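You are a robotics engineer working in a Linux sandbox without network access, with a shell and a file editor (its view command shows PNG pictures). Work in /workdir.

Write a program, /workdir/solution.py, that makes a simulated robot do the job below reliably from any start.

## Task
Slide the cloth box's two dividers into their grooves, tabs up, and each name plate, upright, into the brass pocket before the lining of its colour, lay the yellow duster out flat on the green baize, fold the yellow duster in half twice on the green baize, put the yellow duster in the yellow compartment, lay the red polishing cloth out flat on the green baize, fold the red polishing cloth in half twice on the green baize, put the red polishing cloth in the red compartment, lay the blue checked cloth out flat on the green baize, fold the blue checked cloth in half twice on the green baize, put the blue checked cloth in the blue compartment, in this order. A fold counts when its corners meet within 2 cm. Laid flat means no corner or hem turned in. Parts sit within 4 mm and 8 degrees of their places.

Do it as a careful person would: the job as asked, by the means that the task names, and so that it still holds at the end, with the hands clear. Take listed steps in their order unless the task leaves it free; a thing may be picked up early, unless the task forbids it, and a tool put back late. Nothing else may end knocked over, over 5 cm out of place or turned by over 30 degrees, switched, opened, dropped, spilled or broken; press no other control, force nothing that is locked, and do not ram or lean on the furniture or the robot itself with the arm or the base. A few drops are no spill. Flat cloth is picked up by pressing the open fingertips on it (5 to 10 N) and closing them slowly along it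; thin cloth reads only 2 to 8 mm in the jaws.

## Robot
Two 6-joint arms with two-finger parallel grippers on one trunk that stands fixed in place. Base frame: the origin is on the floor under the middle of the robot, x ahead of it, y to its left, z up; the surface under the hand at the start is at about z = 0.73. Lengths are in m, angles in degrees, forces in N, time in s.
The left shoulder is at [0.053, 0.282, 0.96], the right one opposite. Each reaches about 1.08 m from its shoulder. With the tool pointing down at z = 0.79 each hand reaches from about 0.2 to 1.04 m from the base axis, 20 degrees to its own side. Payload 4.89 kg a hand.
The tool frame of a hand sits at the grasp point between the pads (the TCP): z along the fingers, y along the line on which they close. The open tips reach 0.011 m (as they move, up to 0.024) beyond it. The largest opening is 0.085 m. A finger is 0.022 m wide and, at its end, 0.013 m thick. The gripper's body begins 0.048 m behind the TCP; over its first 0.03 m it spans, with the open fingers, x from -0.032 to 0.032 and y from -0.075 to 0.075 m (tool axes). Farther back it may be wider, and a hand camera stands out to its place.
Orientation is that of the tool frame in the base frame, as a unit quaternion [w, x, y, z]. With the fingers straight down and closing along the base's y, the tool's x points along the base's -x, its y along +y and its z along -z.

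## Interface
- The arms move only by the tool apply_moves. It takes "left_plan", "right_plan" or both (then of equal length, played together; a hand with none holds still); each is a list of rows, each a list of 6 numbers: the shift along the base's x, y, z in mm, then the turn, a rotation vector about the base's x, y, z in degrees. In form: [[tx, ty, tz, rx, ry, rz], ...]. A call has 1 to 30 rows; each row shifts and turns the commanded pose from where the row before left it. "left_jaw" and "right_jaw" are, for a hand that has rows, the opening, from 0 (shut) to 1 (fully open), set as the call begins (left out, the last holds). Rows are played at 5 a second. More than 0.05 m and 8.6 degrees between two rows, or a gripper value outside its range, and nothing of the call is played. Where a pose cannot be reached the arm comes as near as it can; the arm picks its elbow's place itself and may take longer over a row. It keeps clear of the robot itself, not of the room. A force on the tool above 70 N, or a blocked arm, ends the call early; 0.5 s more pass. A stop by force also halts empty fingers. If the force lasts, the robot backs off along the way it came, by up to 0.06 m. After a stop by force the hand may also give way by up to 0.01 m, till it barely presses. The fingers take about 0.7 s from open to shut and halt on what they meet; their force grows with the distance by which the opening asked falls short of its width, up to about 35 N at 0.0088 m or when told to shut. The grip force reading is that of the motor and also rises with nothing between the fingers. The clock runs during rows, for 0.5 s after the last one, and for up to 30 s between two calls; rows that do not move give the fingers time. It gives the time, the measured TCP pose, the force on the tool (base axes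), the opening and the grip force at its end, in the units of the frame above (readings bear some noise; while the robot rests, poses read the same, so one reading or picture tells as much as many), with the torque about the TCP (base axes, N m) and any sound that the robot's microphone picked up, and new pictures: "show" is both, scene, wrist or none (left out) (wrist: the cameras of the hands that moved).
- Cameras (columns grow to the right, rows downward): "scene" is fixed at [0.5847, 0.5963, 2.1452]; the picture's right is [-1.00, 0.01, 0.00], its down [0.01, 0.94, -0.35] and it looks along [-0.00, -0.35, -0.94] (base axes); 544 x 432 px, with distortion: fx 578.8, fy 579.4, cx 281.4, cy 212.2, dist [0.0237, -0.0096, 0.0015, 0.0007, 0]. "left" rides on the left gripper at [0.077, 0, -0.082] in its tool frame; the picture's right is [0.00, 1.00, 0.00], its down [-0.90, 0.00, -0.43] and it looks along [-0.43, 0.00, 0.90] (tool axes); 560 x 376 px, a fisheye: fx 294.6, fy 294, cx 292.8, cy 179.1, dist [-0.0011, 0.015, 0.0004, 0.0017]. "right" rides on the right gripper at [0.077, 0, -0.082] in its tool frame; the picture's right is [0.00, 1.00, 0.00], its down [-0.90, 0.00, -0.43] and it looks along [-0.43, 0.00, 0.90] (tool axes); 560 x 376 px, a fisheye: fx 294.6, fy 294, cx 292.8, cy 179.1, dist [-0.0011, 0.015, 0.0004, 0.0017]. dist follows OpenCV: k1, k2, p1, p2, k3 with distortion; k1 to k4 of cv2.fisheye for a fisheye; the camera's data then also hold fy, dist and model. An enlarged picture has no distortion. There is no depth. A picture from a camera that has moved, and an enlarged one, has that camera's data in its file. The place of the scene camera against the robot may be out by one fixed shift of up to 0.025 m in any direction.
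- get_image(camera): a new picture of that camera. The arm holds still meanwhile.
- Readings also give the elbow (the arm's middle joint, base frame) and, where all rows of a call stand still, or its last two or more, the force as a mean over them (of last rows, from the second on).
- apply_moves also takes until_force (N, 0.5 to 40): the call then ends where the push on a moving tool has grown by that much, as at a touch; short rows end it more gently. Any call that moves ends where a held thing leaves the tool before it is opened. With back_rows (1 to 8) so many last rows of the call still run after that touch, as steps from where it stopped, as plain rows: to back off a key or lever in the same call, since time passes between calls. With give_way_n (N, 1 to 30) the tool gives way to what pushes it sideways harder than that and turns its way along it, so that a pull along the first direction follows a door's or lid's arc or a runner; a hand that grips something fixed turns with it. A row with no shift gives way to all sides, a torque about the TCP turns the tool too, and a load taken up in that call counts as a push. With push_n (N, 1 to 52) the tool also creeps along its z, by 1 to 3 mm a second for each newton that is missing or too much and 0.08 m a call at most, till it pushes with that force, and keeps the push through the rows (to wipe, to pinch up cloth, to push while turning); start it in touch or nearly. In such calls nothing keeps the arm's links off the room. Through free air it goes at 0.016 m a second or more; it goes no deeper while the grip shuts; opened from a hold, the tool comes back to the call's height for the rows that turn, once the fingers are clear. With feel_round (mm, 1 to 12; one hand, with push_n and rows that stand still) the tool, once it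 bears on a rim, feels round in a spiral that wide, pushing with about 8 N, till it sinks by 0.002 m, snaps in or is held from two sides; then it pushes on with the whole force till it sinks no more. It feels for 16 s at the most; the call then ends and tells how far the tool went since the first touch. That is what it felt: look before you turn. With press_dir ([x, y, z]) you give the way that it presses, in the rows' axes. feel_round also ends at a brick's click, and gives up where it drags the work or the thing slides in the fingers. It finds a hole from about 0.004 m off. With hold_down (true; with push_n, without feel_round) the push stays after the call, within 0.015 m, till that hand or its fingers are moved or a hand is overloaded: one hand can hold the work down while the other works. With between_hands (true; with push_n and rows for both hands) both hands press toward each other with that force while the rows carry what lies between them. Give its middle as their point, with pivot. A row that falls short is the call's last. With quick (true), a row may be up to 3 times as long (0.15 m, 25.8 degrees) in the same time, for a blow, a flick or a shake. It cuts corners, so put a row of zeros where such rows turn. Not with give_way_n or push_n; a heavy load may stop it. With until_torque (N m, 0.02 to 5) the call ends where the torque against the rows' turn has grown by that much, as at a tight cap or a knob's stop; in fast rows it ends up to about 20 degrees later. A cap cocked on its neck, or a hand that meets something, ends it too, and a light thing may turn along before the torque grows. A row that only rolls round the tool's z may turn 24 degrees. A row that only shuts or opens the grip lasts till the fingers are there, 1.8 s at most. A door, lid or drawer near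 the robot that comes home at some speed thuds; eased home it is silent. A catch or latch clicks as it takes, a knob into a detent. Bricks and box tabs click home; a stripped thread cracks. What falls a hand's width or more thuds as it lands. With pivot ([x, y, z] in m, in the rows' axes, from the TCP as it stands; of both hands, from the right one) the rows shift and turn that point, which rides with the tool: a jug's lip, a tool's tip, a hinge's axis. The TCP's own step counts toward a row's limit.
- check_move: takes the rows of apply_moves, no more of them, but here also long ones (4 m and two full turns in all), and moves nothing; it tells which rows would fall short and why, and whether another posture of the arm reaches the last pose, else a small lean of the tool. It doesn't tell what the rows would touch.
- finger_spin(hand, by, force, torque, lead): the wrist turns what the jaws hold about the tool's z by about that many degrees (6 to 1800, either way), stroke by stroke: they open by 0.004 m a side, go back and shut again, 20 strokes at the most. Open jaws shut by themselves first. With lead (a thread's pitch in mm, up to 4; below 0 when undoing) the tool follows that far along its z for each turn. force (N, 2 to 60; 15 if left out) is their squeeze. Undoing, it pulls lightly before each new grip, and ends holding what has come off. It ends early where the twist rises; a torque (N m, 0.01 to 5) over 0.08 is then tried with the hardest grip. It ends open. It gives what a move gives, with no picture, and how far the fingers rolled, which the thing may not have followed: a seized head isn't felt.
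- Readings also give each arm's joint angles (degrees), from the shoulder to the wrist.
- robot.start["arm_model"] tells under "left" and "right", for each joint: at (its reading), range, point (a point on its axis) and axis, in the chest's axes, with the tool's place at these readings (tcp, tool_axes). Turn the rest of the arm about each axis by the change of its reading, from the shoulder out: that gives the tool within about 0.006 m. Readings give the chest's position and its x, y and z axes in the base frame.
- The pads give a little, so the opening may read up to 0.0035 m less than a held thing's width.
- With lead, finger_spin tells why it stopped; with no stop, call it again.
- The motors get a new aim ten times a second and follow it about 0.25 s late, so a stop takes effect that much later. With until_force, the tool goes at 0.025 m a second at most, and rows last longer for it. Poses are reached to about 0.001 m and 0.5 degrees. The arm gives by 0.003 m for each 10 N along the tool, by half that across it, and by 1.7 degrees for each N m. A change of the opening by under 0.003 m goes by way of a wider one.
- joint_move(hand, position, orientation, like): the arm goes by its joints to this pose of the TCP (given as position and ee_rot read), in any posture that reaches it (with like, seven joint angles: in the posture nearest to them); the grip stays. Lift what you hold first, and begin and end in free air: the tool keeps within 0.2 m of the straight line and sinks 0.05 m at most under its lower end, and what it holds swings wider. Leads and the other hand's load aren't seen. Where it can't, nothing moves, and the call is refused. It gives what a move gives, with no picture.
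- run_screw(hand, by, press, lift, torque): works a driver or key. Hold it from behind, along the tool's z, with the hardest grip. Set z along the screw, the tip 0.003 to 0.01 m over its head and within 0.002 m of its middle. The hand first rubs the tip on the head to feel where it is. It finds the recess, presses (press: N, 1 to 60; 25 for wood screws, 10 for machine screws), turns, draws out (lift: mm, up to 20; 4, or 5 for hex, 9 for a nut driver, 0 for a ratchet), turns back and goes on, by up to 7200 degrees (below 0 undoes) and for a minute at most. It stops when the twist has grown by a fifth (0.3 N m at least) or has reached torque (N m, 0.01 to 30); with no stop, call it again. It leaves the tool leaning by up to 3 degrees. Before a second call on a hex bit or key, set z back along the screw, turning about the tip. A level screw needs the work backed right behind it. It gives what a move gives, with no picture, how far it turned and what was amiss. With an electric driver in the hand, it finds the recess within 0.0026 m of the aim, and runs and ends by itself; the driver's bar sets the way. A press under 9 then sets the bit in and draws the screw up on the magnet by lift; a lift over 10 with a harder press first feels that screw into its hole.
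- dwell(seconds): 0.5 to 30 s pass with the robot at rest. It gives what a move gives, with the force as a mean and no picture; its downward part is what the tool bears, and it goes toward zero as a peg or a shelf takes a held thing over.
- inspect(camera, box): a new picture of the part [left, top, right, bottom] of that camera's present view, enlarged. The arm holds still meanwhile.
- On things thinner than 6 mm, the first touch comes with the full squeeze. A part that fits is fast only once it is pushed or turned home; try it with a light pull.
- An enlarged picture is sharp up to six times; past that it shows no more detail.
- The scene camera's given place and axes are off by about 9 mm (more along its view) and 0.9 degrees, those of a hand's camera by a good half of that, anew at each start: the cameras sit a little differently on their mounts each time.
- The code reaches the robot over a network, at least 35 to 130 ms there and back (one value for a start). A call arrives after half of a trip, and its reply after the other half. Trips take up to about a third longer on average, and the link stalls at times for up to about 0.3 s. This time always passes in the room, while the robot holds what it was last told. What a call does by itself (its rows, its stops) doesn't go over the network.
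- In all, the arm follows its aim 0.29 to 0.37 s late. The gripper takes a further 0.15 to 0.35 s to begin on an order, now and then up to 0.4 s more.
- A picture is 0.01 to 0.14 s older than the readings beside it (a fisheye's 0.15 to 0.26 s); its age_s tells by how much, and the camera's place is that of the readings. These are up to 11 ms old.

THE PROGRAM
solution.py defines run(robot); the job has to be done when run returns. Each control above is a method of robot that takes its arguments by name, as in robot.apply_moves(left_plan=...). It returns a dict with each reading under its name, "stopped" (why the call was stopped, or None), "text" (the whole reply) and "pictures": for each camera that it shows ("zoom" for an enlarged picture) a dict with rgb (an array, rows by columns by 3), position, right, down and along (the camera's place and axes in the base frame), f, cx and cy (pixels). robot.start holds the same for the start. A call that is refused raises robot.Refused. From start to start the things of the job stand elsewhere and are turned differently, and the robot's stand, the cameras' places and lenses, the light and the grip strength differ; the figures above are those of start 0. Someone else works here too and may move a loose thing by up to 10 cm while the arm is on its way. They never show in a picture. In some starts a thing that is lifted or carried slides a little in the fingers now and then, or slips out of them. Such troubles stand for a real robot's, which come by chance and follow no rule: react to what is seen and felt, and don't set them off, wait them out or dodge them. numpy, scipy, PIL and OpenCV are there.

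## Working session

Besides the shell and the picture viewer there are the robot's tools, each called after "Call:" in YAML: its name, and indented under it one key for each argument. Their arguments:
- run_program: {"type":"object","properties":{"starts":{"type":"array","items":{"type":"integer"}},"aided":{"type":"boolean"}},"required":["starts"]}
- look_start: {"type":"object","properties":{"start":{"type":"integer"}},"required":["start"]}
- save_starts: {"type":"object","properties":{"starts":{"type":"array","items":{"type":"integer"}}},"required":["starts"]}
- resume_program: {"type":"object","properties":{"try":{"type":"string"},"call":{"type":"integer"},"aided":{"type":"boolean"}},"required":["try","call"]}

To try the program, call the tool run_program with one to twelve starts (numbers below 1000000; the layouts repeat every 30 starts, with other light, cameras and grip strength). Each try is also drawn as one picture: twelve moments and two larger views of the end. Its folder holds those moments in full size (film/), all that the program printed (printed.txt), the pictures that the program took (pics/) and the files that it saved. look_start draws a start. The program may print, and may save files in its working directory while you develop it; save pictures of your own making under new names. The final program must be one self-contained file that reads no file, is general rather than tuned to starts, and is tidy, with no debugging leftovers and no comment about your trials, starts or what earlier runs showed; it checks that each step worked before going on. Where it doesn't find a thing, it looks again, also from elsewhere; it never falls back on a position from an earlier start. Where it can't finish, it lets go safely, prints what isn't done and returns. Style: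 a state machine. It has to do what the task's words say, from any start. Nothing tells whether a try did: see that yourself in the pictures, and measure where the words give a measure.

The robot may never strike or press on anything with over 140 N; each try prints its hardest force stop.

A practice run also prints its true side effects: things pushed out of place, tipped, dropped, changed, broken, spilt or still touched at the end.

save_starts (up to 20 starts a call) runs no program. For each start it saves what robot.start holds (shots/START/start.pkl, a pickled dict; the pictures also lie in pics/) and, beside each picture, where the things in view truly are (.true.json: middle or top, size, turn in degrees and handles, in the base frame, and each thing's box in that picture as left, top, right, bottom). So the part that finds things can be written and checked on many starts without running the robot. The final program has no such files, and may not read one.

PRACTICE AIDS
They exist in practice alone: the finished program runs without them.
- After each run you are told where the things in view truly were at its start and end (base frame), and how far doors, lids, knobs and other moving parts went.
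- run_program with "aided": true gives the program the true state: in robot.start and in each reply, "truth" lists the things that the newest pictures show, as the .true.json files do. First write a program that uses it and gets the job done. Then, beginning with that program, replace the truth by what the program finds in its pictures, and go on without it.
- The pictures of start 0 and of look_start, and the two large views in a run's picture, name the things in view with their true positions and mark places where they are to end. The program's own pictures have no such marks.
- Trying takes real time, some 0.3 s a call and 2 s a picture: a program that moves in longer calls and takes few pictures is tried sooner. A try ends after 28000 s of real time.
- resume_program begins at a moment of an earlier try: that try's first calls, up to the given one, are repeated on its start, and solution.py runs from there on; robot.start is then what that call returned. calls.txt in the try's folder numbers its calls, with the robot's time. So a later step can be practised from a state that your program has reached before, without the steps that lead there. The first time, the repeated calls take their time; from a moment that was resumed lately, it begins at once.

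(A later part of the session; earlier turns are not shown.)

```bash
cd /workdir; for s in 19 7 21; do echo == $s; grep -E "pressed|inserted|DROP|SEATED|TROUBLE|gauge|wall" runs/029_start$s/log.txt | cut -c1-220 | head -48; done
```

```text
== 19
[c29 t42 r59] wall 0.0009841551050989994 [0.0004 0.0192] [-0.01  0.09  0.11]
[c31 t45 r62] inserted yellow name plate True 0.01 0.010558870218026595 [ 0.0001 -0.0002  0.0106]
[c35 t51 r68] pressed yellow name plate -0.0006000000000000449 [-0.2 -0.3  1.5]
[c36 t52 r69] SEATED yellow name plate -0.0006000000000000449
[c48 t71 r89] DROP red name plate [0.1618 0.0966 0.1397]
[c50 t74 r92] TROUBLE INSERT the right hand did not get where it was sent
[c77 t144 r202] gauge [0. 0. 0.] [0.0011 0.     0.0008] [ 0.1411  0.0987 -0.0006] [ 3. 45. 28.  1. 44. 43.] [ 3. 45. 51.  3. 52. 48.] ('off', [-0.6, 0.7, -0.2], -0.0, 0)
[c86 t159 r219] wall 0.0029922489799142915 [-0.001   0.0195] [ 0.05 -0.66  0.31]
[c88 t162 r222] inserted red name plate True -0.003 -0.00019100574876340648 [-0.      0.     -0.0002]
[c92 t169 r228] pressed red name plate -0.004338309847744082 [-0.5  0.3  2.7]
[c93 t170 r229] TROUBLE PRESS the red name plate is not home in its seat
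[c113 t220 r307] pressed red name plate -0.005338309847744083 [0.9 0.4 0.8]
[c114 t221 r308] TROUBLE PRESS the red name plate is not home in its seat
[c134 t272 r390] pressed red name plate -0.005238309847744094 [0.2 0.3 2.2]
[c135 t273 r391] TROUBLE PRESS the red name plate is not home in its seat
[c155 t326 r499] pressed red name plate -0.005238309847744094 [ 0.5 -0.1  0.1]
[c156 t327 r501] TROUBLE PRESS the red name plate is not home in its seat
[c176 t384 r602] pressed red name plate -0.006038309847744117 [ 0.  -0.4  0. ]
[c177 t385 r603] TROUBLE PRESS the red name plate is not home in its seat
[c197 t442 r712] pressed red name plate -0.004838309847744027 [-0.6  0.1  2.9]
[c198 t442 r715] TROUBLE PRESS the red name plate is not home in its seat
[c218 t500 r832] pressed red name plate -0.004238309847744093 [0.6 0.2 0.8]
[c219 t501 r832] TROUBLE PRESS the red name plate is not home in its seat
[c238 t528 r866] wall -8.94618841649486e-05 [0.     0.0189] [-0.01  0.86 -0.03]
[c240 t531 r869] inserted blue name plate True 0.01 0.009861754912935616 [-0.0002  0.0007  0.0099]
[c244 t537 r873] pressed blue name plate -0.0008000000000000229 [-0.5 -0.7  1.2]
[c245 t538 r874] SEATED blue name plate -0.0008000000000000229
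[c266 t564 r904] DROP first divider [ 0.2724 -0.1667  0.0931]
[c271 t570 r908] inserted first divider False -0.003 0.05397249563204587 [0.0038 0.0024 0.054 ]
[c271 t570 r908] TROUBLE INSERT the first divider did not go in
[c296 t631 r1001] gauge [-0.004  0.     0.   ] [-0.0069  0.     -0.0042] [-0.001  -1.8656  0.0036] [77.  2. 29.  9. 20.] [79.  3. 79. 13. 21.] ('off', [0.9, 0.1, 0.6], -0.0, 2)
[c305 t645 r1018] wall -0.00034044545928915704 [0.0006 0.0443] [ 1.1  -0.42 -0.36]
[c307 t649 r1021] inserted first divider True -0.003 0.00037094157737149747 [0.0002 0.0001 0.0004]
[c311 t656 r1026] pressed first divider -0.0007180917757926286 [ 0.4 -0.5  1.8]
[c312 t657 r1026] SEATED first divider -0.0007180917757926286
[c330 t680 r1055] DROP second divider [0.2683 0.0106 0.084 ]
[c333 t684 r1058] wall -0.0023939672736290885 [0.0005 0.0436] [-0.1   0.4  -0.16]
[c335 t686 r1060] inserted second divider True -0.003 0.0311148014554814 [0.0003 0.     0.0311]
[c335 t686 r1060] TROUBLE INSERT the second divider did not go in
[c354 t738 r1142] pressed second divider -0.0008108255344480009 [ 0.3 -0.2  1.2]
[c355 t739 r1143] SEATED second divider -0.0008108255344480009
== 7
[c25 t36 r51] gauge [-0.004 -0.     0.002] [-0.002  -0.      0.0005] [ 0.2458 -0.1706 -0.0018] [46.  3. 37.  0.  1. 26.] [46.  3. 53.  3. 50. 47.] ('off', [-0.3, -0.9, -0.2], -0.8, 0)
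[c29 t43 r61] DROP yellow name plate [ 0.3344 -0.0983  0.1227]
[c31 t47 r64] TROUBLE INSERT the right hand did not get where it was sent
[c51 t101 r154] pressed yellow name plate -0.004060349635463756 [-0.7 -0.7  2. ]
[c52 t102 r155] TROUBLE PRESS the yellow name plate is not home in its seat
[c66 t131 r214] TROUBLE SEARCH the right hand cannot get a view of that place
[c86 t188 r296] pressed yellow name plate -0.00246034963546371 [ 0.1 -0.7 -0.4]
[c87 t189 r297] SEATED yellow name plate -0.00246034963546371
[c102 t211 r324] gauge [-0.002  0.     0.006] [-0.0008  0.      0.0018] [ 0.6275 -0.4377  0.0042] [46.  3. 38.  0.  0. 29.] [46.  3. 53.  3. 48. 46.] ('off', [-0.2, -0.6, -0.6], 0.1, 0)
[c110 t226 r342] DROP red name plate [ 0.339  -0.2809  0.0599]
[c112 t230 r346] wall 0.0026369823626027633 [-0.0007  0.0195] [-0.06  0.04  1.56]
[c113 t232 r347] inserted red name plate False 0.009000000000000001 0.022471568282739662 [ 0.001  -0.0004  0.0225]
[c113 t232 r347] TROUBLE INSERT the red name plate did not go in
[c118 t239 r357] gauge [ 0.008 -0.     0.024] [ 0.0079 -0.      0.0204] [-3.5354  2.4949  0.0129] [11.  0.  0.  0.  1. 38.] [44.  3. 50.  3. 40. 39.] ('off', [0.6, -4.5, -7.8], 0.8, 7)
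[c118 t239 r357] TROUBLE GAUGE the red name plate was not made out in the hand
[c124 t246 r370] gauge [0.01  0.    0.024] [0.0084 0.     0.0208] [-3.6465  2.5277 -0.0023] [11.  0.  0.  0.  1. 37.] [45.  3. 51.  3. 39. 38.] ('off', [0.3, -4.3, -8.2], 0.3, 6)
[c124 t246 r370] TROUBLE GAUGE the red name plate was not made out in the hand
[c130 t253 r379] gauge [0.01  0.    0.024] [0.0084 0.     0.0205] [-3.8575  2.7293  0.0065] [ 9.  0.  0.  0.  1. 37.] [43.  3. 49.  3. 39. 38.] ('off', [-0.0, -4.4, -8.3], 0.7, 7)
[c130 t253 r379] TROUBLE GAUGE the red name plate was not made out in the hand
[c211 t474 r774] gauge [0. 0. 0.] [ 0.0027 -0.      0.0014] [ 0.7454 -0.5209 -0.0015] [46.  3. 38.  0. 42. 43.] [46.  3. 53.  3. 49. 46.] ('off', [-0.4, -0.2, 0.3], 0.1, 0)
[c225 t497 r802] wall 0.0005360868401030616 [-0.0009  0.0189] [-0.07  0.83  1.3 ]
[c227 t501 r805] inserted red name plate True 0.001 0.0008587795510998086 [-0.0008 -0.0001  0.0009]
[c231 t508 r810] pressed red name plate -0.005512534907924027 [-0.8  0.2  4.2]
[c232 t509 r811] TROUBLE PRESS the red name plate is not home in its seat
[c252 t562 r890] pressed red name plate -0.004612534907924015 [-0.1 -0.3  3.1]
[c253 t563 r891] TROUBLE PRESS the red name plate is not home in its seat
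[c273 t619 r974] pressed red name plate -0.004412534907924037 [-0.1 -0.2  1.5]
[c274 t620 r975] TROUBLE PRESS the red name plate is not home in its seat
[c294 t675 r1058] pressed red name plate -0.0022125349079239465 [-0.1 -1.1  0.4]
[c295 t676 r1059] SEATED red name plate -0.0022125349079239465
[c310 t699 r1085] gauge [-0.002  0.     0.   ] [ 0.     -0.     -0.0007] [-0.2455 -0.172   0.0018] [ 3. 46. 37.  0. 27. 29.] [ 3. 46. 52.  3. 53. 49.] ('off', [-0.7, 0.4, -0.0], 0.0, 1)
[c318 t713 r1098] DROP blue name plate [0.3303 0.0859 0.0589]
[c320 t717 r1101] wall 0.001164111722128075 [-0.0003  0.0194] [-0.22 -1.38  0.33]
[c322 t720 r1105] inserted blue name plate True 0.01 0.013749742427551226 [-0.0003  0.0001  0.0137]
[c322 t720 r1105] TROUBLE INSERT the blue name plate did not go in
[c327 t727 r1115] gauge [0.004 0.    0.012] [ 0.0055 -0.      0.0116] [-0.6192 -0.4388  0.0054] [ 3. 45. 37.  0. 34. 36.] [ 3. 45. 51.  3. 47. 45.] ('off', [0.3, 0.1, 1.1], -0.7, 0)
[c336 t743 r1132] wall 0.0009800015919374933 [0.0003 0.0182] [-0.04 -1.09 -0.03]
[c338 t747 r1136] inserted blue name plate True -0.003 0.0002343619078677417 [ 0.     -0.0009  0.0002]
[c342 t754 r1143] pressed blue name plate -0.0010703285164490595 [0.9 0.8 1.3]
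[c343 t755 r1143] SEATED blue name plate -0.0010703285164490595
[c355 t772 r1166] DROP first divider [ 0.1532 -0.4338  0.1376]
[c357 t775 r1169] TROUBLE INSERT the right hand did not get where it was sent
[c399 t903 r1366] TROUBLE TAKE the first divider was not caught
== 21
[c29 t38 r57] DROP first divider [ 0.2684 -0.159   0.1116]
[c31 t41 r59] TROUBLE INSERT the right hand did not get where it was sent
[c50 t92 r139] pressed first divider -0.0006999999999999229 [-0.3  0.9  0.7]
[c51 t92 r140] SEATED first divider -0.0006999999999999229
[c66 t113 r167] DROP second divider [0.2764 0.0179 0.0973]
[c72 t120 r174] inserted second divider False -0.003 0.051965086120071446 [0.0034 0.0012 0.052 ]
[c72 t120 r174] TROUBLE INSERT the second divider did not go in
[c97 t177 r255] gauge [-0.002  0.    -0.002] [-0.0033  0.     -0.0066] [-0.0032 -1.6546 -0.0009] [78. 32.  2. 22.  7.] [80. 76.  3. 23.  8.] ('off', [0.6, -0.1, 0.6], -0.1, 2)
[c106 t191 r271] wall 0.0004249766112682518 [-0.001   0.0444] [ 0.04 -0.12 -0.6 ]
[c108 t195 r274] inserted second divider True -0.003 0.0006571462724987986 [-0.0004  0.0001  0.0007]
[c112 t202 r281] pressed second divider -0.0007114731395687635 [0.6 0.6 1.8]
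[c113 t203 r283] SEATED second divider -0.0007114731395687635
[c131 t230 r314] DROP yellow name plate [ 0.1685 -0.0753  0.0595]
[c133 t233 r317] wall 0.00444187180292243 [-0.0017  0.0183] [-0.18  0.14  0.17]
[c134 t234 r319] inserted yellow name plate False 0.01 0.021773602206108245 [ 0.0005 -0.0005  0.0218]
[c134 t234 r319] TROUBLE INSERT the yellow name plate did not go in
[c139 t241 r330] gauge [0.008 0.    0.022] [ 0.0115 -0.      0.0217] [ -0.0209 -10.51     0.0421] [48. 36.  3.  2. 38. 42.] [48. 60.  3.  3. 38. 42.] ('off', [-0.0, 0.6, -0.1], -0.1, 10)
[c148 t257 r347] wall 0.0023711642011262773 [-0.0003  0.0191] [0.12 0.98 1.09]
[c150 t261 r350] inserted yellow name plate True -0.003 -0.0003630261535625401 [ 0.0003  0.     -0.0004]
[c154 t268 r356] pressed yellow name plate -0.0009991427772890749 [0.1 0.  1.8]
[c155 t269 r357] SEATED yellow name plate -0.0009991427772890749
[c167 t286 r379] DROP red name plate [-0.0242 -0.3504  0.139 ]
[c169 t290 r384] TROUBLE INSERT the left hand did not get where it was sent
[c196 t359 r526] gauge [ 0. -0.  0.] [ 0.0035 -0.      0.0012] [ 1.9123 -1.3522 -0.0157] [44.  3. 32.  3. 40. 35.] [44.  3. 51.  3. 51. 47.] ('off', [0.1, -0.0, -0.2], 0.7, 2)
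[c205 t374 r545] wall 0.002430700318764578 [-0.      0.0197] [0.72 0.36 0.4 ]
[c207 t377 r550] inserted red name plate True -0.003 0.013444183820386368 [-0.0006 -0.0004  0.0134]
[c207 t377 r550] TROUBLE INSERT the red name plate did not go in
[c212 t384 r560] gauge [ 0.  0. -0.] [0.0033 0.     0.001 ] [ 2.2185 -1.5592  0.0005] [44.  2. 31.  0. 41. 38.] [44.  3. 51.  3. 53. 48.] ('off', [-0.0, 0.2, 0.1], -0.1, 2)
[c221 t400 r582] wall 0.00326010576181493 [-0.0009  0.0207] [0.12 0.47 0.56]
[c223 t404 r587] inserted red name plate True -0.003 0.00017311446704038058 [-0.0007 -0.0002  0.0002]
[c227 t410 r594] pressed red name plate -0.004882972132085994 [-1.9  0.5  0.8]
[c228 t411 r595] TROUBLE PRESS the red name plate is not home in its seat
[c248 t471 r716] pressed red name plate -0.0025829721320860255 [ 0.3 -0.5 -0.1]
[c249 t472 r717] SEATED red name plate -0.0025829721320860255
[c270 t502 r781] wall 0.002294443118820072 [0.0009 0.0192] [0.23 0.99 0.25]
[c272 t505 r785] inserted blue name plate True 0.01 0.009747333003555347 [-0.     -0.0007  0.0097]
[c276 t511 r790] pressed blue name plate -0.0006999999999999229 [ 0.  -0.4  1.1]
[c277 t512 r791] SEATED blue name plate -0.0006999999999999229
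```

```bash
cd /workdir; grep -E "grasp|pick " runs/029_start7/log.txt | cut -c1-200 | head; grep -hE "grasp|pressed" runs/028_start{7,16}/log.txt runs/027_start{7,16}/log.txt 2>/dev/null | cut -c1-170 | head -40; sed -n '/^\[c4[6-9]/,/^\[c52/p' runs/029_start7/log.txt | cut -c1-220 | head -30
```

```text
[c14 t19 r33] grasp right 0.07 (array([ -2.2032, -29.919 ,   0.    ]), -4.211655866072138) [-0.      0.0016  0.0513]
[c91 t193 r304] grasp right 0.07 (array([ -1.7749, -23.9343,   0.    ]), -4.241085190806192) [-0.      0.0019  0.0551]
[c151 t303 r492] pick left 0.07 False [0.     0.0169 0.03  ] [-0.     -0.9272  0.3746] (array([ -2.3789, -21.8708,   0.    ]), -6.2077165231278615) 45
[c176 t374 r603] pick left 0.064 False [0.     0.0157 0.032 ] [-0. -1. -0.] (array([ 0.,  0., -0.]), -90.53959526749419) 44
[c201 t445 r726] pick right 0.07 True [0.     0.0171 0.0613] [-0.     -0.7071 -0.7071] (array([-44.9979,   0.4432,   0.    ]), 89.43571131704529) 46
[c299 t680 r1066] grasp left 0.07 (array([ -1.7581, -23.9355,   0.    ]), -4.200996098442582) [-0.      0.0019  0.0551]
[c347 t759 r1152] grasp right 0.006 (array([ 0., -0.,  0.]), -0.7560729482419911) [0.     0.     0.0585]
[c393 t894 r1357] grasp right 0.006 (array([ 0., -0.,  0.]), -0.7704185752051246) [0.     0.     0.0585]
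[c14 t20 r46] grasp right 0.07 (array([ -2.217, -29.918,   0.   ]), -4.237929220067315) [-0.      0.0016  0.0513]
[c190 t334 r523] grasp right 0.07 (array([ -1.7974, -23.9326,   0.    ]), -4.295106125689246) [-0.      0.0019  0.0551]
[c14 t20 r48] grasp right 0.07 (array([ -1.4087, -17.9448,   0.    ]), -4.4887401706228784) [-0.      0.0015  0.0546]
[c193 t340 r517] grasp right 0.07 (array([ -1.5596, -17.9323,   0.    ]), -4.9706185663478895) [-0.      0.0015  0.0546]
[c14 t16 r33] grasp -11.346433932505324 right 0.006 (array([ 0., -0.,  0.]), -0.6944786022624698) [0.     0.     0.0585]
[c35 t52 r65] pressed first divider -0.0005739621768530156 [-0.6 -0.4  1.3]
[c40 t56 r71] grasp 7.423732755980806 right 0.006 (array([ -0.2717, -17.9979,   0.    ]), -0.864868001550855) [-0.0036  0.      0.0607]
[c61 t91 r104] pressed second divider -0.0007369959792422609 [-0.7  0.5  0.4]
[c66 t96 r112] grasp 58.850658757868544 right 0.07 (array([ -2.1307, -29.9242,   0.    ]), -4.072832958941131) [-0.      0.0016  0.0513]
[c92 t137 r151] pressed yellow name plate -0.002104732334913151 [-0.6  0.3  6.1]
[c97 t142 r158] grasp 53.90089215023608 right 0.07 (array([ -1.807 , -23.9319,   0.    ]), -4.318080284058993) [-0.      0.0019  0.0551]
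[c141 t215 r225] pressed red name plate -0.002632804058135041 [-0.9 -0.4  5.5]
[c146 t220 r231] grasp 58.32297682562615 left 0.07 (array([ -1.7767, -23.9341,   0.    ]), -4.245409309989411) [-0.      0.0019  0.0551]
[c188 t290 r299] pressed blue name plate -0.0012111582577424285 [-0.6  1.3  5.4]
[c14 t16 r33] grasp -11.117304658477643 right 0.006 (array([ 0., -0.,  0.]), -1.9818663792792117) [0.     0.     0.0585]
[c35 t50 r65] pressed first divider -0.0004259953094669644 [-0.2 -0.1  0.7]
[c40 t55 r72] grasp -4.399469030761813 right 0.006 (array([-0.2306, -5.9956,  0.    ]), -2.2027877915474003) [-0.0012  0.      0.0595]
[c66 t95 r112] pressed second divider -0.0006612405321317905 [-0.5 -0.2  1.1]
[c71 t100 r120] grasp 48.93579776949736 right 0.07 (array([ -1.3769, -17.9473,   0.    ]), -4.387139240844489) [-0.     -0.0015  0.0546]
[c97 t142 r159] pressed yellow name plate -0.0009353851502763577 [-0.2  0.5  0.3]
[c102 t147 r166] grasp 48.028300488055706 right 0.07 (array([ -1.4208, -17.9438,   0.    ]), -4.527274759888946) [-0.     -0.0015  0.0546]
[c144 t214 r226] pressed red name plate -0.0006875237321931627 [-0.3  0.2  4.5]
[c149 t219 r233] grasp 52.11966815681769 left 0.07 (array([ -1.5138, -17.9362,   0.    ]), -4.824312154974084) [-0.     -0.0015  0.0546]
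[c179 t268 r279] pressed blue name plate -0.0007888075390275473 [0.1 0.  2.1]
[c46 t89 r134]   mv  R8 [ 0.9126 -0.0662  0.9388] F[-0.47, 0.13, -0.3] T[-0.05, 0.04, 0.01] w85.1 errr[-0.1 -2.9  1.4] {'quick': True} 
[c47 t89 r136]   look right
[c48 t89 r149]   look right
[c48 t89 r150] word [ 0.143   0.2143  0.4751 -0.0756]
[c48 t89 r150] found [ 1.0034 -0.0608  0.775 ] tilt 89.3 score [0.952] ('off', [1.4, -0.8, 2.0], 8)
[c48 t89 r150] STATE PRESS yellow name plate
[c49 t97 r151]   mv  R2 [ 0.9969 -0.0532  0.8875] F[0.3, -0.4, 0.1] T[0.01, 0.01, 0.0] w0.0 errr[ 1.8  3.8 -0.3] {'quick': True} 
[c50 t98 r152]   mv  R3 [ 0.9949 -0.0579  0.8582] F[-0.01, 0.17, -0.19] T[0.01, 0.0, -0.01] w0.0 errr[-0.2 -0.9  0.4]  
[c51 t101 r154]   mv  R9 [ 0.9934 -0.0599  0.8237] F[-0.7, -0.7, 2.0] T[0.01, -0.01, -0.01] w0.0 {'until_force': 6} 
[c51 t101 r154] pressed yellow name plate -0.004060349635463756 [-0.7 -0.7  2. ]
[c52 t102 r155]   mv  R1 [ 0.9947 -0.0612  0.8614] F[0.1, 0.8, 0.5] T[0.03, 0.0, 0.03] w0.0  
```

```bash
cd /workdir; cat src/g_*.py src/h_*.py
```

```text
# ---------------------------------------------------------------- a cloth

SIDE_LENGTH = 0.272
HEM_INSET = 0.008
END_INSET = 0.016
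HEM_BEYOND_TIPS = 0.038
# Corners nearer together than NEAT are left alone; those nearer than MET count as met.
NEAT = 0.009
MET = 0.017
# The fingertips' way as they turn a strip's end over: the share of the way, their height and their lean.
TURNING = ((0.07, 0.03, 0), (0.26, 0.07, -12), (0.5, 0.088, -28), (0.79, 0.066, -40), (0.96, 0.026, -40), (1, 0.012, -40))
# The fingertips' way as they lift a folded cloth (into it, up) and as they lay it down (from the compartment's middle, up).
LIFTING = ((0.02, 0.05), (0.07, 0.13), (0.08, 0.22))
LAYING = ((-0.058, 0.22), (-0.058, 0.145), (-0.08, 0.118), (-0.04, 0.092), (0.008, 0.042), (0.022, 0.017), (0.04, 0.015))
LEAVING = ((0.05, 0.04), (0.03, 0.1), (-0.04, 0.14))

Hold = namedtuple("Hold", "kind a b inward")


def squareness(corner):
    """How much a bend of the outline looks like one of the cloth's own corners, from 0 to 1."""
    shortest = min(length for _, length in corner.legs)
    return float(np.exp(-((corner.angle - 92) / 20) ** 2 - (corner.blunt / 0.015) ** 2) * min(1, shortest / 0.05))


def on_hem(kind, a, b, inward):
    """The hold of a hem by its two ends."""
    way = unit(b - a)
    inward = across(way) * np.sign(across(way) @ inward)
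    return Hold(kind, a + END_INSET * way + HEM_INSET * inward, b - END_INSET * way + HEM_INSET * inward, inward)


def holds(outline, rng):
    """Ways to take hold of a cloth that is not yet flat, each with how promising it is."""
    for p, q in combinations(outline.corners, 2):
        way, length = unit(q.tip - p.tip), np.linalg.norm(q.tip - p.tip)
        (u, _), (p_in, _) = sorted(p.legs, key=lambda leg: -leg[0] @ way)
        (v, _), (q_in, _) = sorted(q.legs, key=lambda leg: leg[0] @ way)
        straight = min(u @ way, -v @ way) > np.cos(np.radians(18)) and p_in @ q_in > 0
        score = min(squareness(p), squareness(q)) * np.exp(-((length - SIDE_LENGTH + 0.004) / 0.018) ** 2)
        if straight and score > 0.15:
            hold = on_hem("hem", p.tip, q.tip, p_in + q_in)
            yield 3 + score + 0.3 * hold.inward[0] + rng.uniform(0, 0.15), hold
    for p, q in sides(outline.quadrilateral()) if outline.area > 0.045 else ():
        ends = [outline.corner_near(point, 0.02) for point in (p, q)]
        score = sum(squareness(end) for end in ends if end) / 2 + rng.uniform(0, 0.3)
        if 0.21 < np.linalg.norm(q - p) < 0.3:
            yield 1.3 + score, on_hem("side", p, q, outline.middle - p)
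    for corner in outline.corners:
        for (u, run), (v, other) in (corner.legs, corner.legs[::-1]):
            if run > 0.12 and squareness(corner) > 0.1:
                score = squareness(corner) * rng.uniform(0.3, 0.6) + 6 * min(run, 0.22) + 4 * min(other, 0.15) - 0.6
                yield score, on_hem("leg", corner.tip, corner.tip + u * min(run, rng.uniform(0.2, 0.25)), v)
    for angle in rng.uniform(0, 180, 6):
        reach = outline.points @ toward(angle)
        a, b = (p + 0.018 * unit(outline.middle - p) for p in outline.points[[np.argmin(reach), np.argmax(reach)]])
        yield 0.65 + np.linalg.norm(a - b), Hold("span", a, b, None)


class Cloth:
    """One cloth, and the moves that lay it out."""

    def __init__(self, name, colour, body, table, box):
        self.name, self.colour, self.body, self.table, self.box = name, colour, body, table, box
        self.pair = Pair(body, table)
        self.rng = np.random.default_rng(0)
        self.middle = None
        self.tried = []
        self.missed = False

    def outline(self, views, plan):
        allowed = ~self.box.lining(self.colour, plan)
        return Outline(patch_of(self.colour, views, plan, [self.table.visible(view, plan) & allowed for view in views]), plan)

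    def spot(self, views):
        """Search the table for it in these views."""
        low, high = self.table.bounds
        try:
            outline = self.outline(views, Plan(low - 0.03, high + 0.03, self.table.level + 0.01, 0.003))
            self.middle = outline.middle if outline.area > 0.0015 else None
        except Astray:
            self.middle = None

    def find(self):
        """Its outline from near; if it is not where it was last seen, search the table and look again."""
        for ahead in (0.0, 0.15, -0.06, None):
            if self.middle is not None:
                views = self.table.close_views(at(self.middle, self.table.level), 0.35, 0.14)
                with suppress(Astray):
                    outline = self.outline(views, Plan(self.middle - 0.22, self.middle + 0.22, self.table.level + 0.008, 0.001))
                    if outline.area > (0.004 if ahead == 0 else 0.0012):
                        return outline
            if ahead is not None:
                self.spot(self.table.overview(ahead))
        raise Trouble(f"the {self.name} was not found")

    def look(self, height=0.002):
        """Its outline on the baize, and the views of both hands that show it."""
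        middle = self.table.middle
        self.pair.to_lookout()
        views = [self.body.look(hand) for hand in HANDS]
        if not self.box.fit(views):
            self.box.locate()
            self.pair.to_lookout()
        outline = self.outline(views, Plan(middle - (0.22, 0.27), middle + (0.22, 0.27), self.table.level + height, 0.001))
        self.middle = outline.middle
        if outline.area < 0.004 or outline.cut_off(views):
            raise Astray(f"the {self.name} is not on the baize")
        return outline, views

    def is_open(self, outline):
        """Whether it lies on the baize at its full size, but perhaps for a small corner."""
        tips, missing = outline.squared()
        dbg("open?", round(outline.area, 4), np.array([np.linalg.norm(a - b) for a, b in sides(tips)]), missing, round(outline.straying(tips), 4), (np.abs(tips - self.table.middle) - BAIZE_HALF).max(0))  #DBG
        return (outline.area > 0.0702 and min(np.linalg.norm(a - b) for a, b in sides(tips)) > SIDE_LENGTH - 0.011
                and outline.straying(tips) < max(0.011, missing.max()) and missing.max() < 0.024
                and np.all(np.abs(tips - self.table.middle) < np.array(BAIZE_HALF) + 0.013))

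    def smooth(self, tip, missing):
        """Unroll a corner that is turned in: draw it inward, and stroke it out again; tells whether there was room."""
        way = unit(np.sign(tip - self.middle))
        pin, width = tip - way * min(2 * missing + 0.05, 0.085), min(2 * missing + 0.045, 0.08)
        single = handiest(self.body, self.table, pin, way, width)
        if single:
            self.tried.append("corner")
            single.stroke(pin, 0.032, 0.008, width)
        return bool(single)

    def ends(self, outline):
        """Places to pinch a heap at, as (point, way into it); those farthest from its middle tend to come first."""
        picks = {int(np.argmax(outline.points @ toward(angle))) for angle in range(0, 360, 20)}
        ends = sorted(outline.points[list(picks)],
                      key=lambda p: -np.linalg.norm(p - outline.middle) * self.rng.uniform(0.85, 1.15))
        places = [(p + 0.022 * unit(outline.middle - p), unit(outline.middle - p)) for p in ends]
        places += [(outline.middle, toward(angle)) for angle in (0, 90)]
        return [(point, way) for point, way in places
                if all(self.table.supports([point - way * PINCH / 2, point + way * PINCH / 2], 0.003))]

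    def catch(self, outline):
        """Pinch a heap by an end with one hand; gives the hand."""
        body, table = self.body, self.table
        for point, inward in self.ends(outline):
            options = []
            for hand, quarter in product(HANDS, (90, -90)):
                single = Single(body, table, hand, inward, quarter)
                poses = [single.tips(point, height, 2, PINCH) for height in (0.1, 0.025, 0.01)]
                options.append((single.awkwardness(poses) - 60 * SIDE[hand] * (point[1] - table.middle[1] / 2), hand, poses))
            cost, hand, poses = min(options, key=lambda option: option[0])
            if cost == np.inf:
                continue
            dbg_outline("heap", outline, [point])  #DBG
            table.bring(hand, poses[0], PINCH, onward=[Pose(table.at(0, -0.18 * SIDE[hand]))])
            body.travel({hand: poses[1:2]}, step=0.03)
            body.shift({hand: -0.032 * UP}, step=0.005, until_force=4)
            body.press([hand])
            body.sweep({hand: -inward}, PINCH, 0)
            body.shift({hand: 0.06 * UP})
            if not body.loaded(hand):
                raise Trouble("the heap was not caught")
            return hand
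        raise Trouble("there is no room to take hold of the heap")

    def trail(self, hand):
        """Let the cloth hang from one hand, and trail it across the baize."""
        body, table, side = self.body, self.table, SIDE[hand]
        here = body.pose(hand)
        table.make_way(hand, Pose(table.at(0, -0.18 * side)))
        marks = [table.at(-0.02, 0.19 * side, 0.39), table.at(-0.02, 0.17 * side, 0.3),
                 table.at(-0.02, -0.08 * side, 0.07), table.at(-0.02, -0.15 * side, 0.04)]
        path = [body.stance(hand, at(here.p, table.level + 0.39), body.arms[hand].yaw(here))]
        body.travel({hand: path + [body.stance(hand, mark) for mark in marks]})
        body.stay([hand], 1, jaw=0.02)
        body.shift({hand: [0, -0.03 * side, 0]})
        body.shift({hand: 0.08 * UP})

    def put_down(self):
        """Free the hands; if one has the cloth up in the air, it lays it on the baize first."""
        body, level = self.body, self.table.level
        holding = [hand for hand in HANDS if body.loaded(hand) and body.pose(hand).p[2] > level + 0.12][:1]
        others = [hand for hand in HANDS if hand not in holding]
        body.stay(others, 1, jaw=0.03)
        for hand in others:
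            body.follow({hand: [self.table.raised(hand, body.pose(hand))]})
        self.table.untangle()
        for hand in holding:
            self.trail(hand)

    def hanging(self, stand):
        slack = max(stand.span - 0.02, 0.09)
        return [stand.moved(height=0.06, span=slack), stand.moved(height=0.2, span=slack),
                Stand(self.table.middle[0] - 0.11, self.table.middle[1], 0.29, 90, slack)]

    def spread(self, outline):
        """Make one attempt to lay the cloth flat, by the most promising hold that the hands can take."""
        def promise(entry):
            score, hold = entry
            return score - (0.8 if outline.area < 0.06 else 0.1) * self.tried[-3:].count(hold.kind) ** 2 / 2

        for _, hold in sorted(holds(outline, self.rng), key=promise, reverse=True) if outline.area > 0.016 else ():
            for stand in sorted((Stand.on(hold.a, hold.b), Stand.on(hold.b, hold.a)), key=lambda s: abs(s.angle - 90)):
                if self.missed and hold.inward is not None:
                    stand = stand._replace(tilt=3 * np.sign(hold.inward @ stand.front))
                if self.pair.prepare(stand, self.hanging(stand)):
                    dbg_outline(self.colour, outline, [hold.a, hold.b], hold.kind)  #DBG
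                    dbg("hold", hold.kind, np.array(stand), self.missed)  #DBG
                    self.tried.append(hold.kind)
                    return self.lay(hold, stand)
        self.tried.append("heap")
        return self.trail(self.catch(outline))

    def lay(self, hold, stand):
        """Pinch at a stand, let the cloth hang taut between the hands, and trail it down on the baize."""
        pair, (x, y) = self.pair, self.table.middle
        scooping, self.missed = self.missed, True
        pair.pinch(stand, hold.inward if scooping else None)
        *lift, hang = self.hanging(stand)
        pair.move(lift, step=0.05)
        self.missed = False
        pair.leans = None
        pair.move([hang], step=0.05, rest=2)
        span = max(pair.stretch(), stand.span) - 0.006
        dbg("taut", stand.span, span)  #DBG
        whole_hem = hold.kind in ("hem", "side", "leg") and 0.21 < span < 0.26
        end = Stand(x + (0.106 if whole_hem else 0.09), y, 0.01, 90, span)
        while end.x > x and not (pair.plan([end], [LOOSE]) and (end.x < x + 0.078 or pair.ironing(end, toward(0), 0.023)[1])):
            end = end.moved((-0.003, 0))
        back = self.table.near - 0.02 if whole_hem else x - 0.155
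        pair.move([end._replace(x=back, height=0.28), end._replace(x=back, height=0.235),
                   end.moved((-0.065, 0), height=0.04), end], step=0.04)
        pair.let_go(end, toward(0))
        if whole_hem:
            pair.iron(end, toward(0))
# ---------------------------------------------------------------- folding and stowing

def is_packet(whole, top):
    """Whether a cloth's outline and its top layer are those of one that is folded twice."""
    return np.all(np.abs(np.array(whole.size()) - SIDE_LENGTH / 2) < 0.026) and top.area > 0.0125


class Folder:
    """Folds a cloth that lies flat, keeping track of its four corners, and puts it in the box."""

    def __init__(self, cloth, flat):
        self.cloth, self.body, self.table, self.pair = cloth, cloth.body, cloth.table, cloth.pair
        near_right, far_right, far_left, near_left = flat.squared()[0]
        self.lower = np.array([far_left, far_right])
        self.upper = np.array([near_left, near_right])
        self.whole = flat
        self.way = self.end = self.mending = None
        self.hand = self.empty = self.open_corner = None

    def examine(self):
        """Look at the folded cloth; gives its top layer."""
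        self.whole, views = self.cloth.look(0.004)
        frame = [at(point, self.table.level) for point in self.whole.frame()]
        return top_layer([self.body.zoom(view, frame) for view in views], self.cloth.colour, self.whole)

    def fold_once(self):
        """Take the near hem by its ends, and turn it over onto the far one."""
        pair = self.pair
        hold = on_hem("hem", *self.upper, self.lower[0] - self.upper[0])
        goal = on_hem("hem", *self.lower, -hold.inward)
        stand, way = Stand.on(hold.a, hold.b), -goal.inward
        end = Stand.on(goal.a, goal.b).moved(-way * (HEM_BEYOND_TIPS - HEM_INSET), height=0.01, span=stand.span)
        arc = [stand.toward(end, share).moved(height=height)
               for share, height in ((0.25, 0.04), (0.5, 0.085), (0.73, 0.07), (0.93, 0.025))] + [end]
        if not pair.prepare(stand, arc):
            raise Trouble("the first fold is out of the hands' reach")
        dbg("fold one", way, np.array(stand), np.array(end), pair.leans)  #DBG
        pair.pinch(stand, hold.inward)
        pair.move(arc, step=0.025, rest=1)
        pair.let_go(end, way)
        pair.iron(end, way)

    def first_gap(self):
        """How far apart the corners are that the first fold should bring together."""
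        top = self.examine()
        self.upper = top.own_corners()[[2, 1]]
        self.lower = np.array([self.whole.within(corner) for corner in self.lower])
        gap = max(scatter(corners) for corners in zip(self.upper, self.lower, self.whole.quadrilateral()[[2, 1]]))
        width, length = self.whole.size()
        dbg("GAP1", round(gap, 4), (self.upper - self.lower).ravel(), top.squared()[1][[2, 1]], round(width, 4), round(length, 4))  #DBG
        dbg_outline("strip", top, [*self.upper, *self.lower], f"{gap * 1000:.0f}")  #DBG
        neat = abs(width - SIDE_LENGTH / 2) < 0.022 and abs(length - SIDE_LENGTH) < 0.025 and top.area > 0.028
        return gap if neat else np.inf

    def match_first(self):
        """Slide the upper corners onto the lower ones."""
        for inset in (0.024, 0.04, 0.06, 0.08):
            if self.pair.drag(self.upper - [[inset, 0.022], [inset, -0.022]], self.lower - self.upper - [0.002, 0]):
                break

    def fold_twice(self):
        """Take one end of the strip by its middle, and turn it over onto the other end."""
        ends = sorted(self.whole.ends(), key=lambda point: -point[1])
        options = []
        for index, hand, quarter in product((0, 1), HANDS, (90, -90)):
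            near, far = ends[1 - index], ends[index]
            single = Single(self.body, self.table, hand, unit(far - near), quarter)
            start, end = near + single.way * BITE, far - single.way * BITE
            arc = [single.tips(start + share * (end - start), height, lean) for share, height, lean in TURNING]
            arc = [single.tips(start + share * (end - start), height, lean * _S.get("lean", 1)) for share, height, lean in TURNING]  #DBG
            cost = single.awkwardness(single.over_edge(near) + arc) - 3 * SIDE[hand] * single.way[1]
            options.append((cost, single, index, near, end, arc))
        cost, single, self.end, near, end, arc = min(options, key=lambda option: option[0])
        if cost == np.inf:
            raise Trouble("the second fold is out of the hands' reach")
        dbg("fold two", single.hand, single.way, single.quarter, cost)  #DBG
        self.way = single.way
        single.scoop(near)
        self.body.travel({single.hand: arc}, step=0.025, rest=1)
        single.let_go()
        single.stroke(end - 0.018 * single.way, 0, 0.048)

    def four_corners(self, top):
        """The corners of the twice folded cloth, from its top layer down."""
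        uppermost = top.own_corners()[2 - self.end]
        under = (self.upper - self.lower)[1 - self.end]
        return np.array([uppermost, *(self.whole.within(corner) for corner in (
            uppermost + under - 2 * (under @ self.way) * self.way, self.upper[self.end], self.lower[self.end]))])

    def second_gap(self):
        """How far apart the four corners are, and the top layer's corner with the shift that would mend that."""
        top = self.examine()
        corners = self.four_corners(top)
        gap = scatter([*corners, self.whole.quadrilateral()[2 - self.end]])
        dbg("GAP2", round(gap, 4), (corners[:3] - corners[3]).ravel(), top.squared()[1][2 - self.end], np.array(self.whole.size()), top.area)  #DBG
        dbg_outline("packet", top, corners, f"{gap * 1000:.0f}")  #DBG
        self.mending = corners[0], corners[2:].mean(axis=0) - corners[:2].mean(axis=0), 0.0
        return gap if is_packet(self.whole, top) else np.inf

    def match_second(self):
        """Slide the upper half onto the lower one."""
        corner, shift, floor = self.mending
        point = corner + unit(self.whole.middle - corner) * 0.04
        single = handiest(self.body, self.table, point, self.way, floor=floor)
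        if single:
            single.touch(point)
            self.body.drag({single.hand: shift})

    def carrying(self, hinge):
        """The hand that takes the folded cloth by its last fold, and its ways up and down into the compartment."""
        place = self.cloth.box.compartment(self.cloth.colour)
        way = place.r[:2, 1] * np.sign(place.r[0, 1])
        options = []
        for hand, quarter, flip in product(HANDS, (90, -90), (-1, 1)):
            taker = Single(self.body, self.table, hand, self.way, quarter)
            layer = Single(self.body, self.table, hand, way, flip * quarter)
            up = [taker.tips(hinge + self.way * (BITE + far), height) for far, height in LIFTING]
            for lean in range(0, 49, 8):
                down = [layer.tips(place.p[:2] + way * far, height, lean, LOOSE) for far, height in LAYING + LEAVING]
                if all(down):
                    cost = taker.awkwardness(taker.over_edge(hinge) + up + down) + lean + 10 * flip
                    options.append((cost, taker, up, down, -way + flip * np.sign(across(self.way)[0]) * across(way)))
                    break
        cost, *best = min(options, key=lambda option: option[0], default=[np.inf])
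        if cost == np.inf:
            raise Trouble(f"no hand can take the {self.cloth.name} to its compartment")
        dbg("carry", best[0].hand, best[0].quarter, cost, swing_and_twist(best[2][-1].r), best[3])  #DBG
        return best

    def view_into_box(self):
        """An enlargement of the compartment, from over it."""
        body, box, hand = self.body, self.cloth.box, self.hand
        for _ in range(2):
            self.table.bring(hand, body.viewpoint(hand, box.compartment(self.cloth.colour).p, 0.26, 0, 8), WIDEST, rest=2)
            view = body.look(hand)
            if box.fit([view]):
                return body.zoom(view, box.compartment(self.cloth.colour)(rectangle(0.09, 0.09, 0.02)), 0.03)
            box.locate()
        raise Trouble(f"the {self.cloth.colour} compartment was not made out")

    def stow(self):
        """Let the folded cloth hang from its last fold, and lay it down in its compartment."""
        body = self.body
        hinge = self.whole.edge_middles(self.way, self.whole.frame().mean(axis=0))[0]
        self.hand = self.carrying(hinge)[0].hand
        self.empty = self.view_into_box()
        taker, up, down, self.open_corner = self.carrying(hinge)
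        hand = taker.hand
        self.table.make_way(hand, *down)
        taker.scoop(hinge)
        body.travel({hand: up}, step=0.03)
        body.travel({hand: down[:1]}, step=0.035, rest=2)
        body.travel({hand: down[1:3]}, step=0.02)
        body.travel({hand: down[3:len(LAYING)]}, step=0.01, until_force=10)
        body.stay([hand], 1, jaw=LOOSE)
        body.travel({hand: down[len(LAYING):]}, step=0.02)

    def stowed_gap(self):
        """How far the top layer's corner is from those under it, as the cloth lies in its compartment."""
        view, colour = self.view_into_box(), self.cloth.colour
        place = self.cloth.box.compartment(colour)
        plan = Plan(place.p[:2] - 0.125, place.p[:2] + 0.125, place.p[2] + 0.004, 0.001)
        now, before = (cv2.GaussianBlur(seen.colours(plan.points), (0, 0), 1) for seen in (view, self.empty))
        lighter = np.max((now + 4) / (before + 4), axis=-1) > 1.22
        mask = coloured(now, colour) & (lighter | none_of(colour, "mahogany")(before))
        _S["picture"] = now * (0.6 + 0.4 * mask[..., None])  #DBG
        dbg("STOWED", colour, place.p, place.yaw)  #DBG
        self.whole = Outline(morph(morph(mask, cv2.MORPH_CLOSE, 5), cv2.MORPH_OPEN, 9), plan)
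        dbg_outline("stowed", self.whole)  #DBG
        top = top_layer([view], colour, self.whole)
        upper, lower = (max(corners, key=lambda corner: corner @ self.open_corner)
                        for corners in (top.own_corners(), self.whole.quadrilateral()))
        self.mending, self.way = (upper, lower - upper, FLOOR + 0.002), place.r[:2, 0]
        inside = np.abs(place.inverse()([at(point, 0) for point in self.whole.points])[:, :2]).max() < 0.1
        dbg("GAP3", round(np.linalg.norm(lower - upper), 4), upper - lower, inside, np.array(self.whole.size()), top.area, self.whole.middle - place.p[:2])  #DBG
        dbg_outline("boxed", top, [upper, lower], f"{np.linalg.norm(lower - upper) * 1000:.0f}")  #DBG
        return np.linalg.norm(lower - upper) if inside and is_packet(self.whole, top) else np.inf
```

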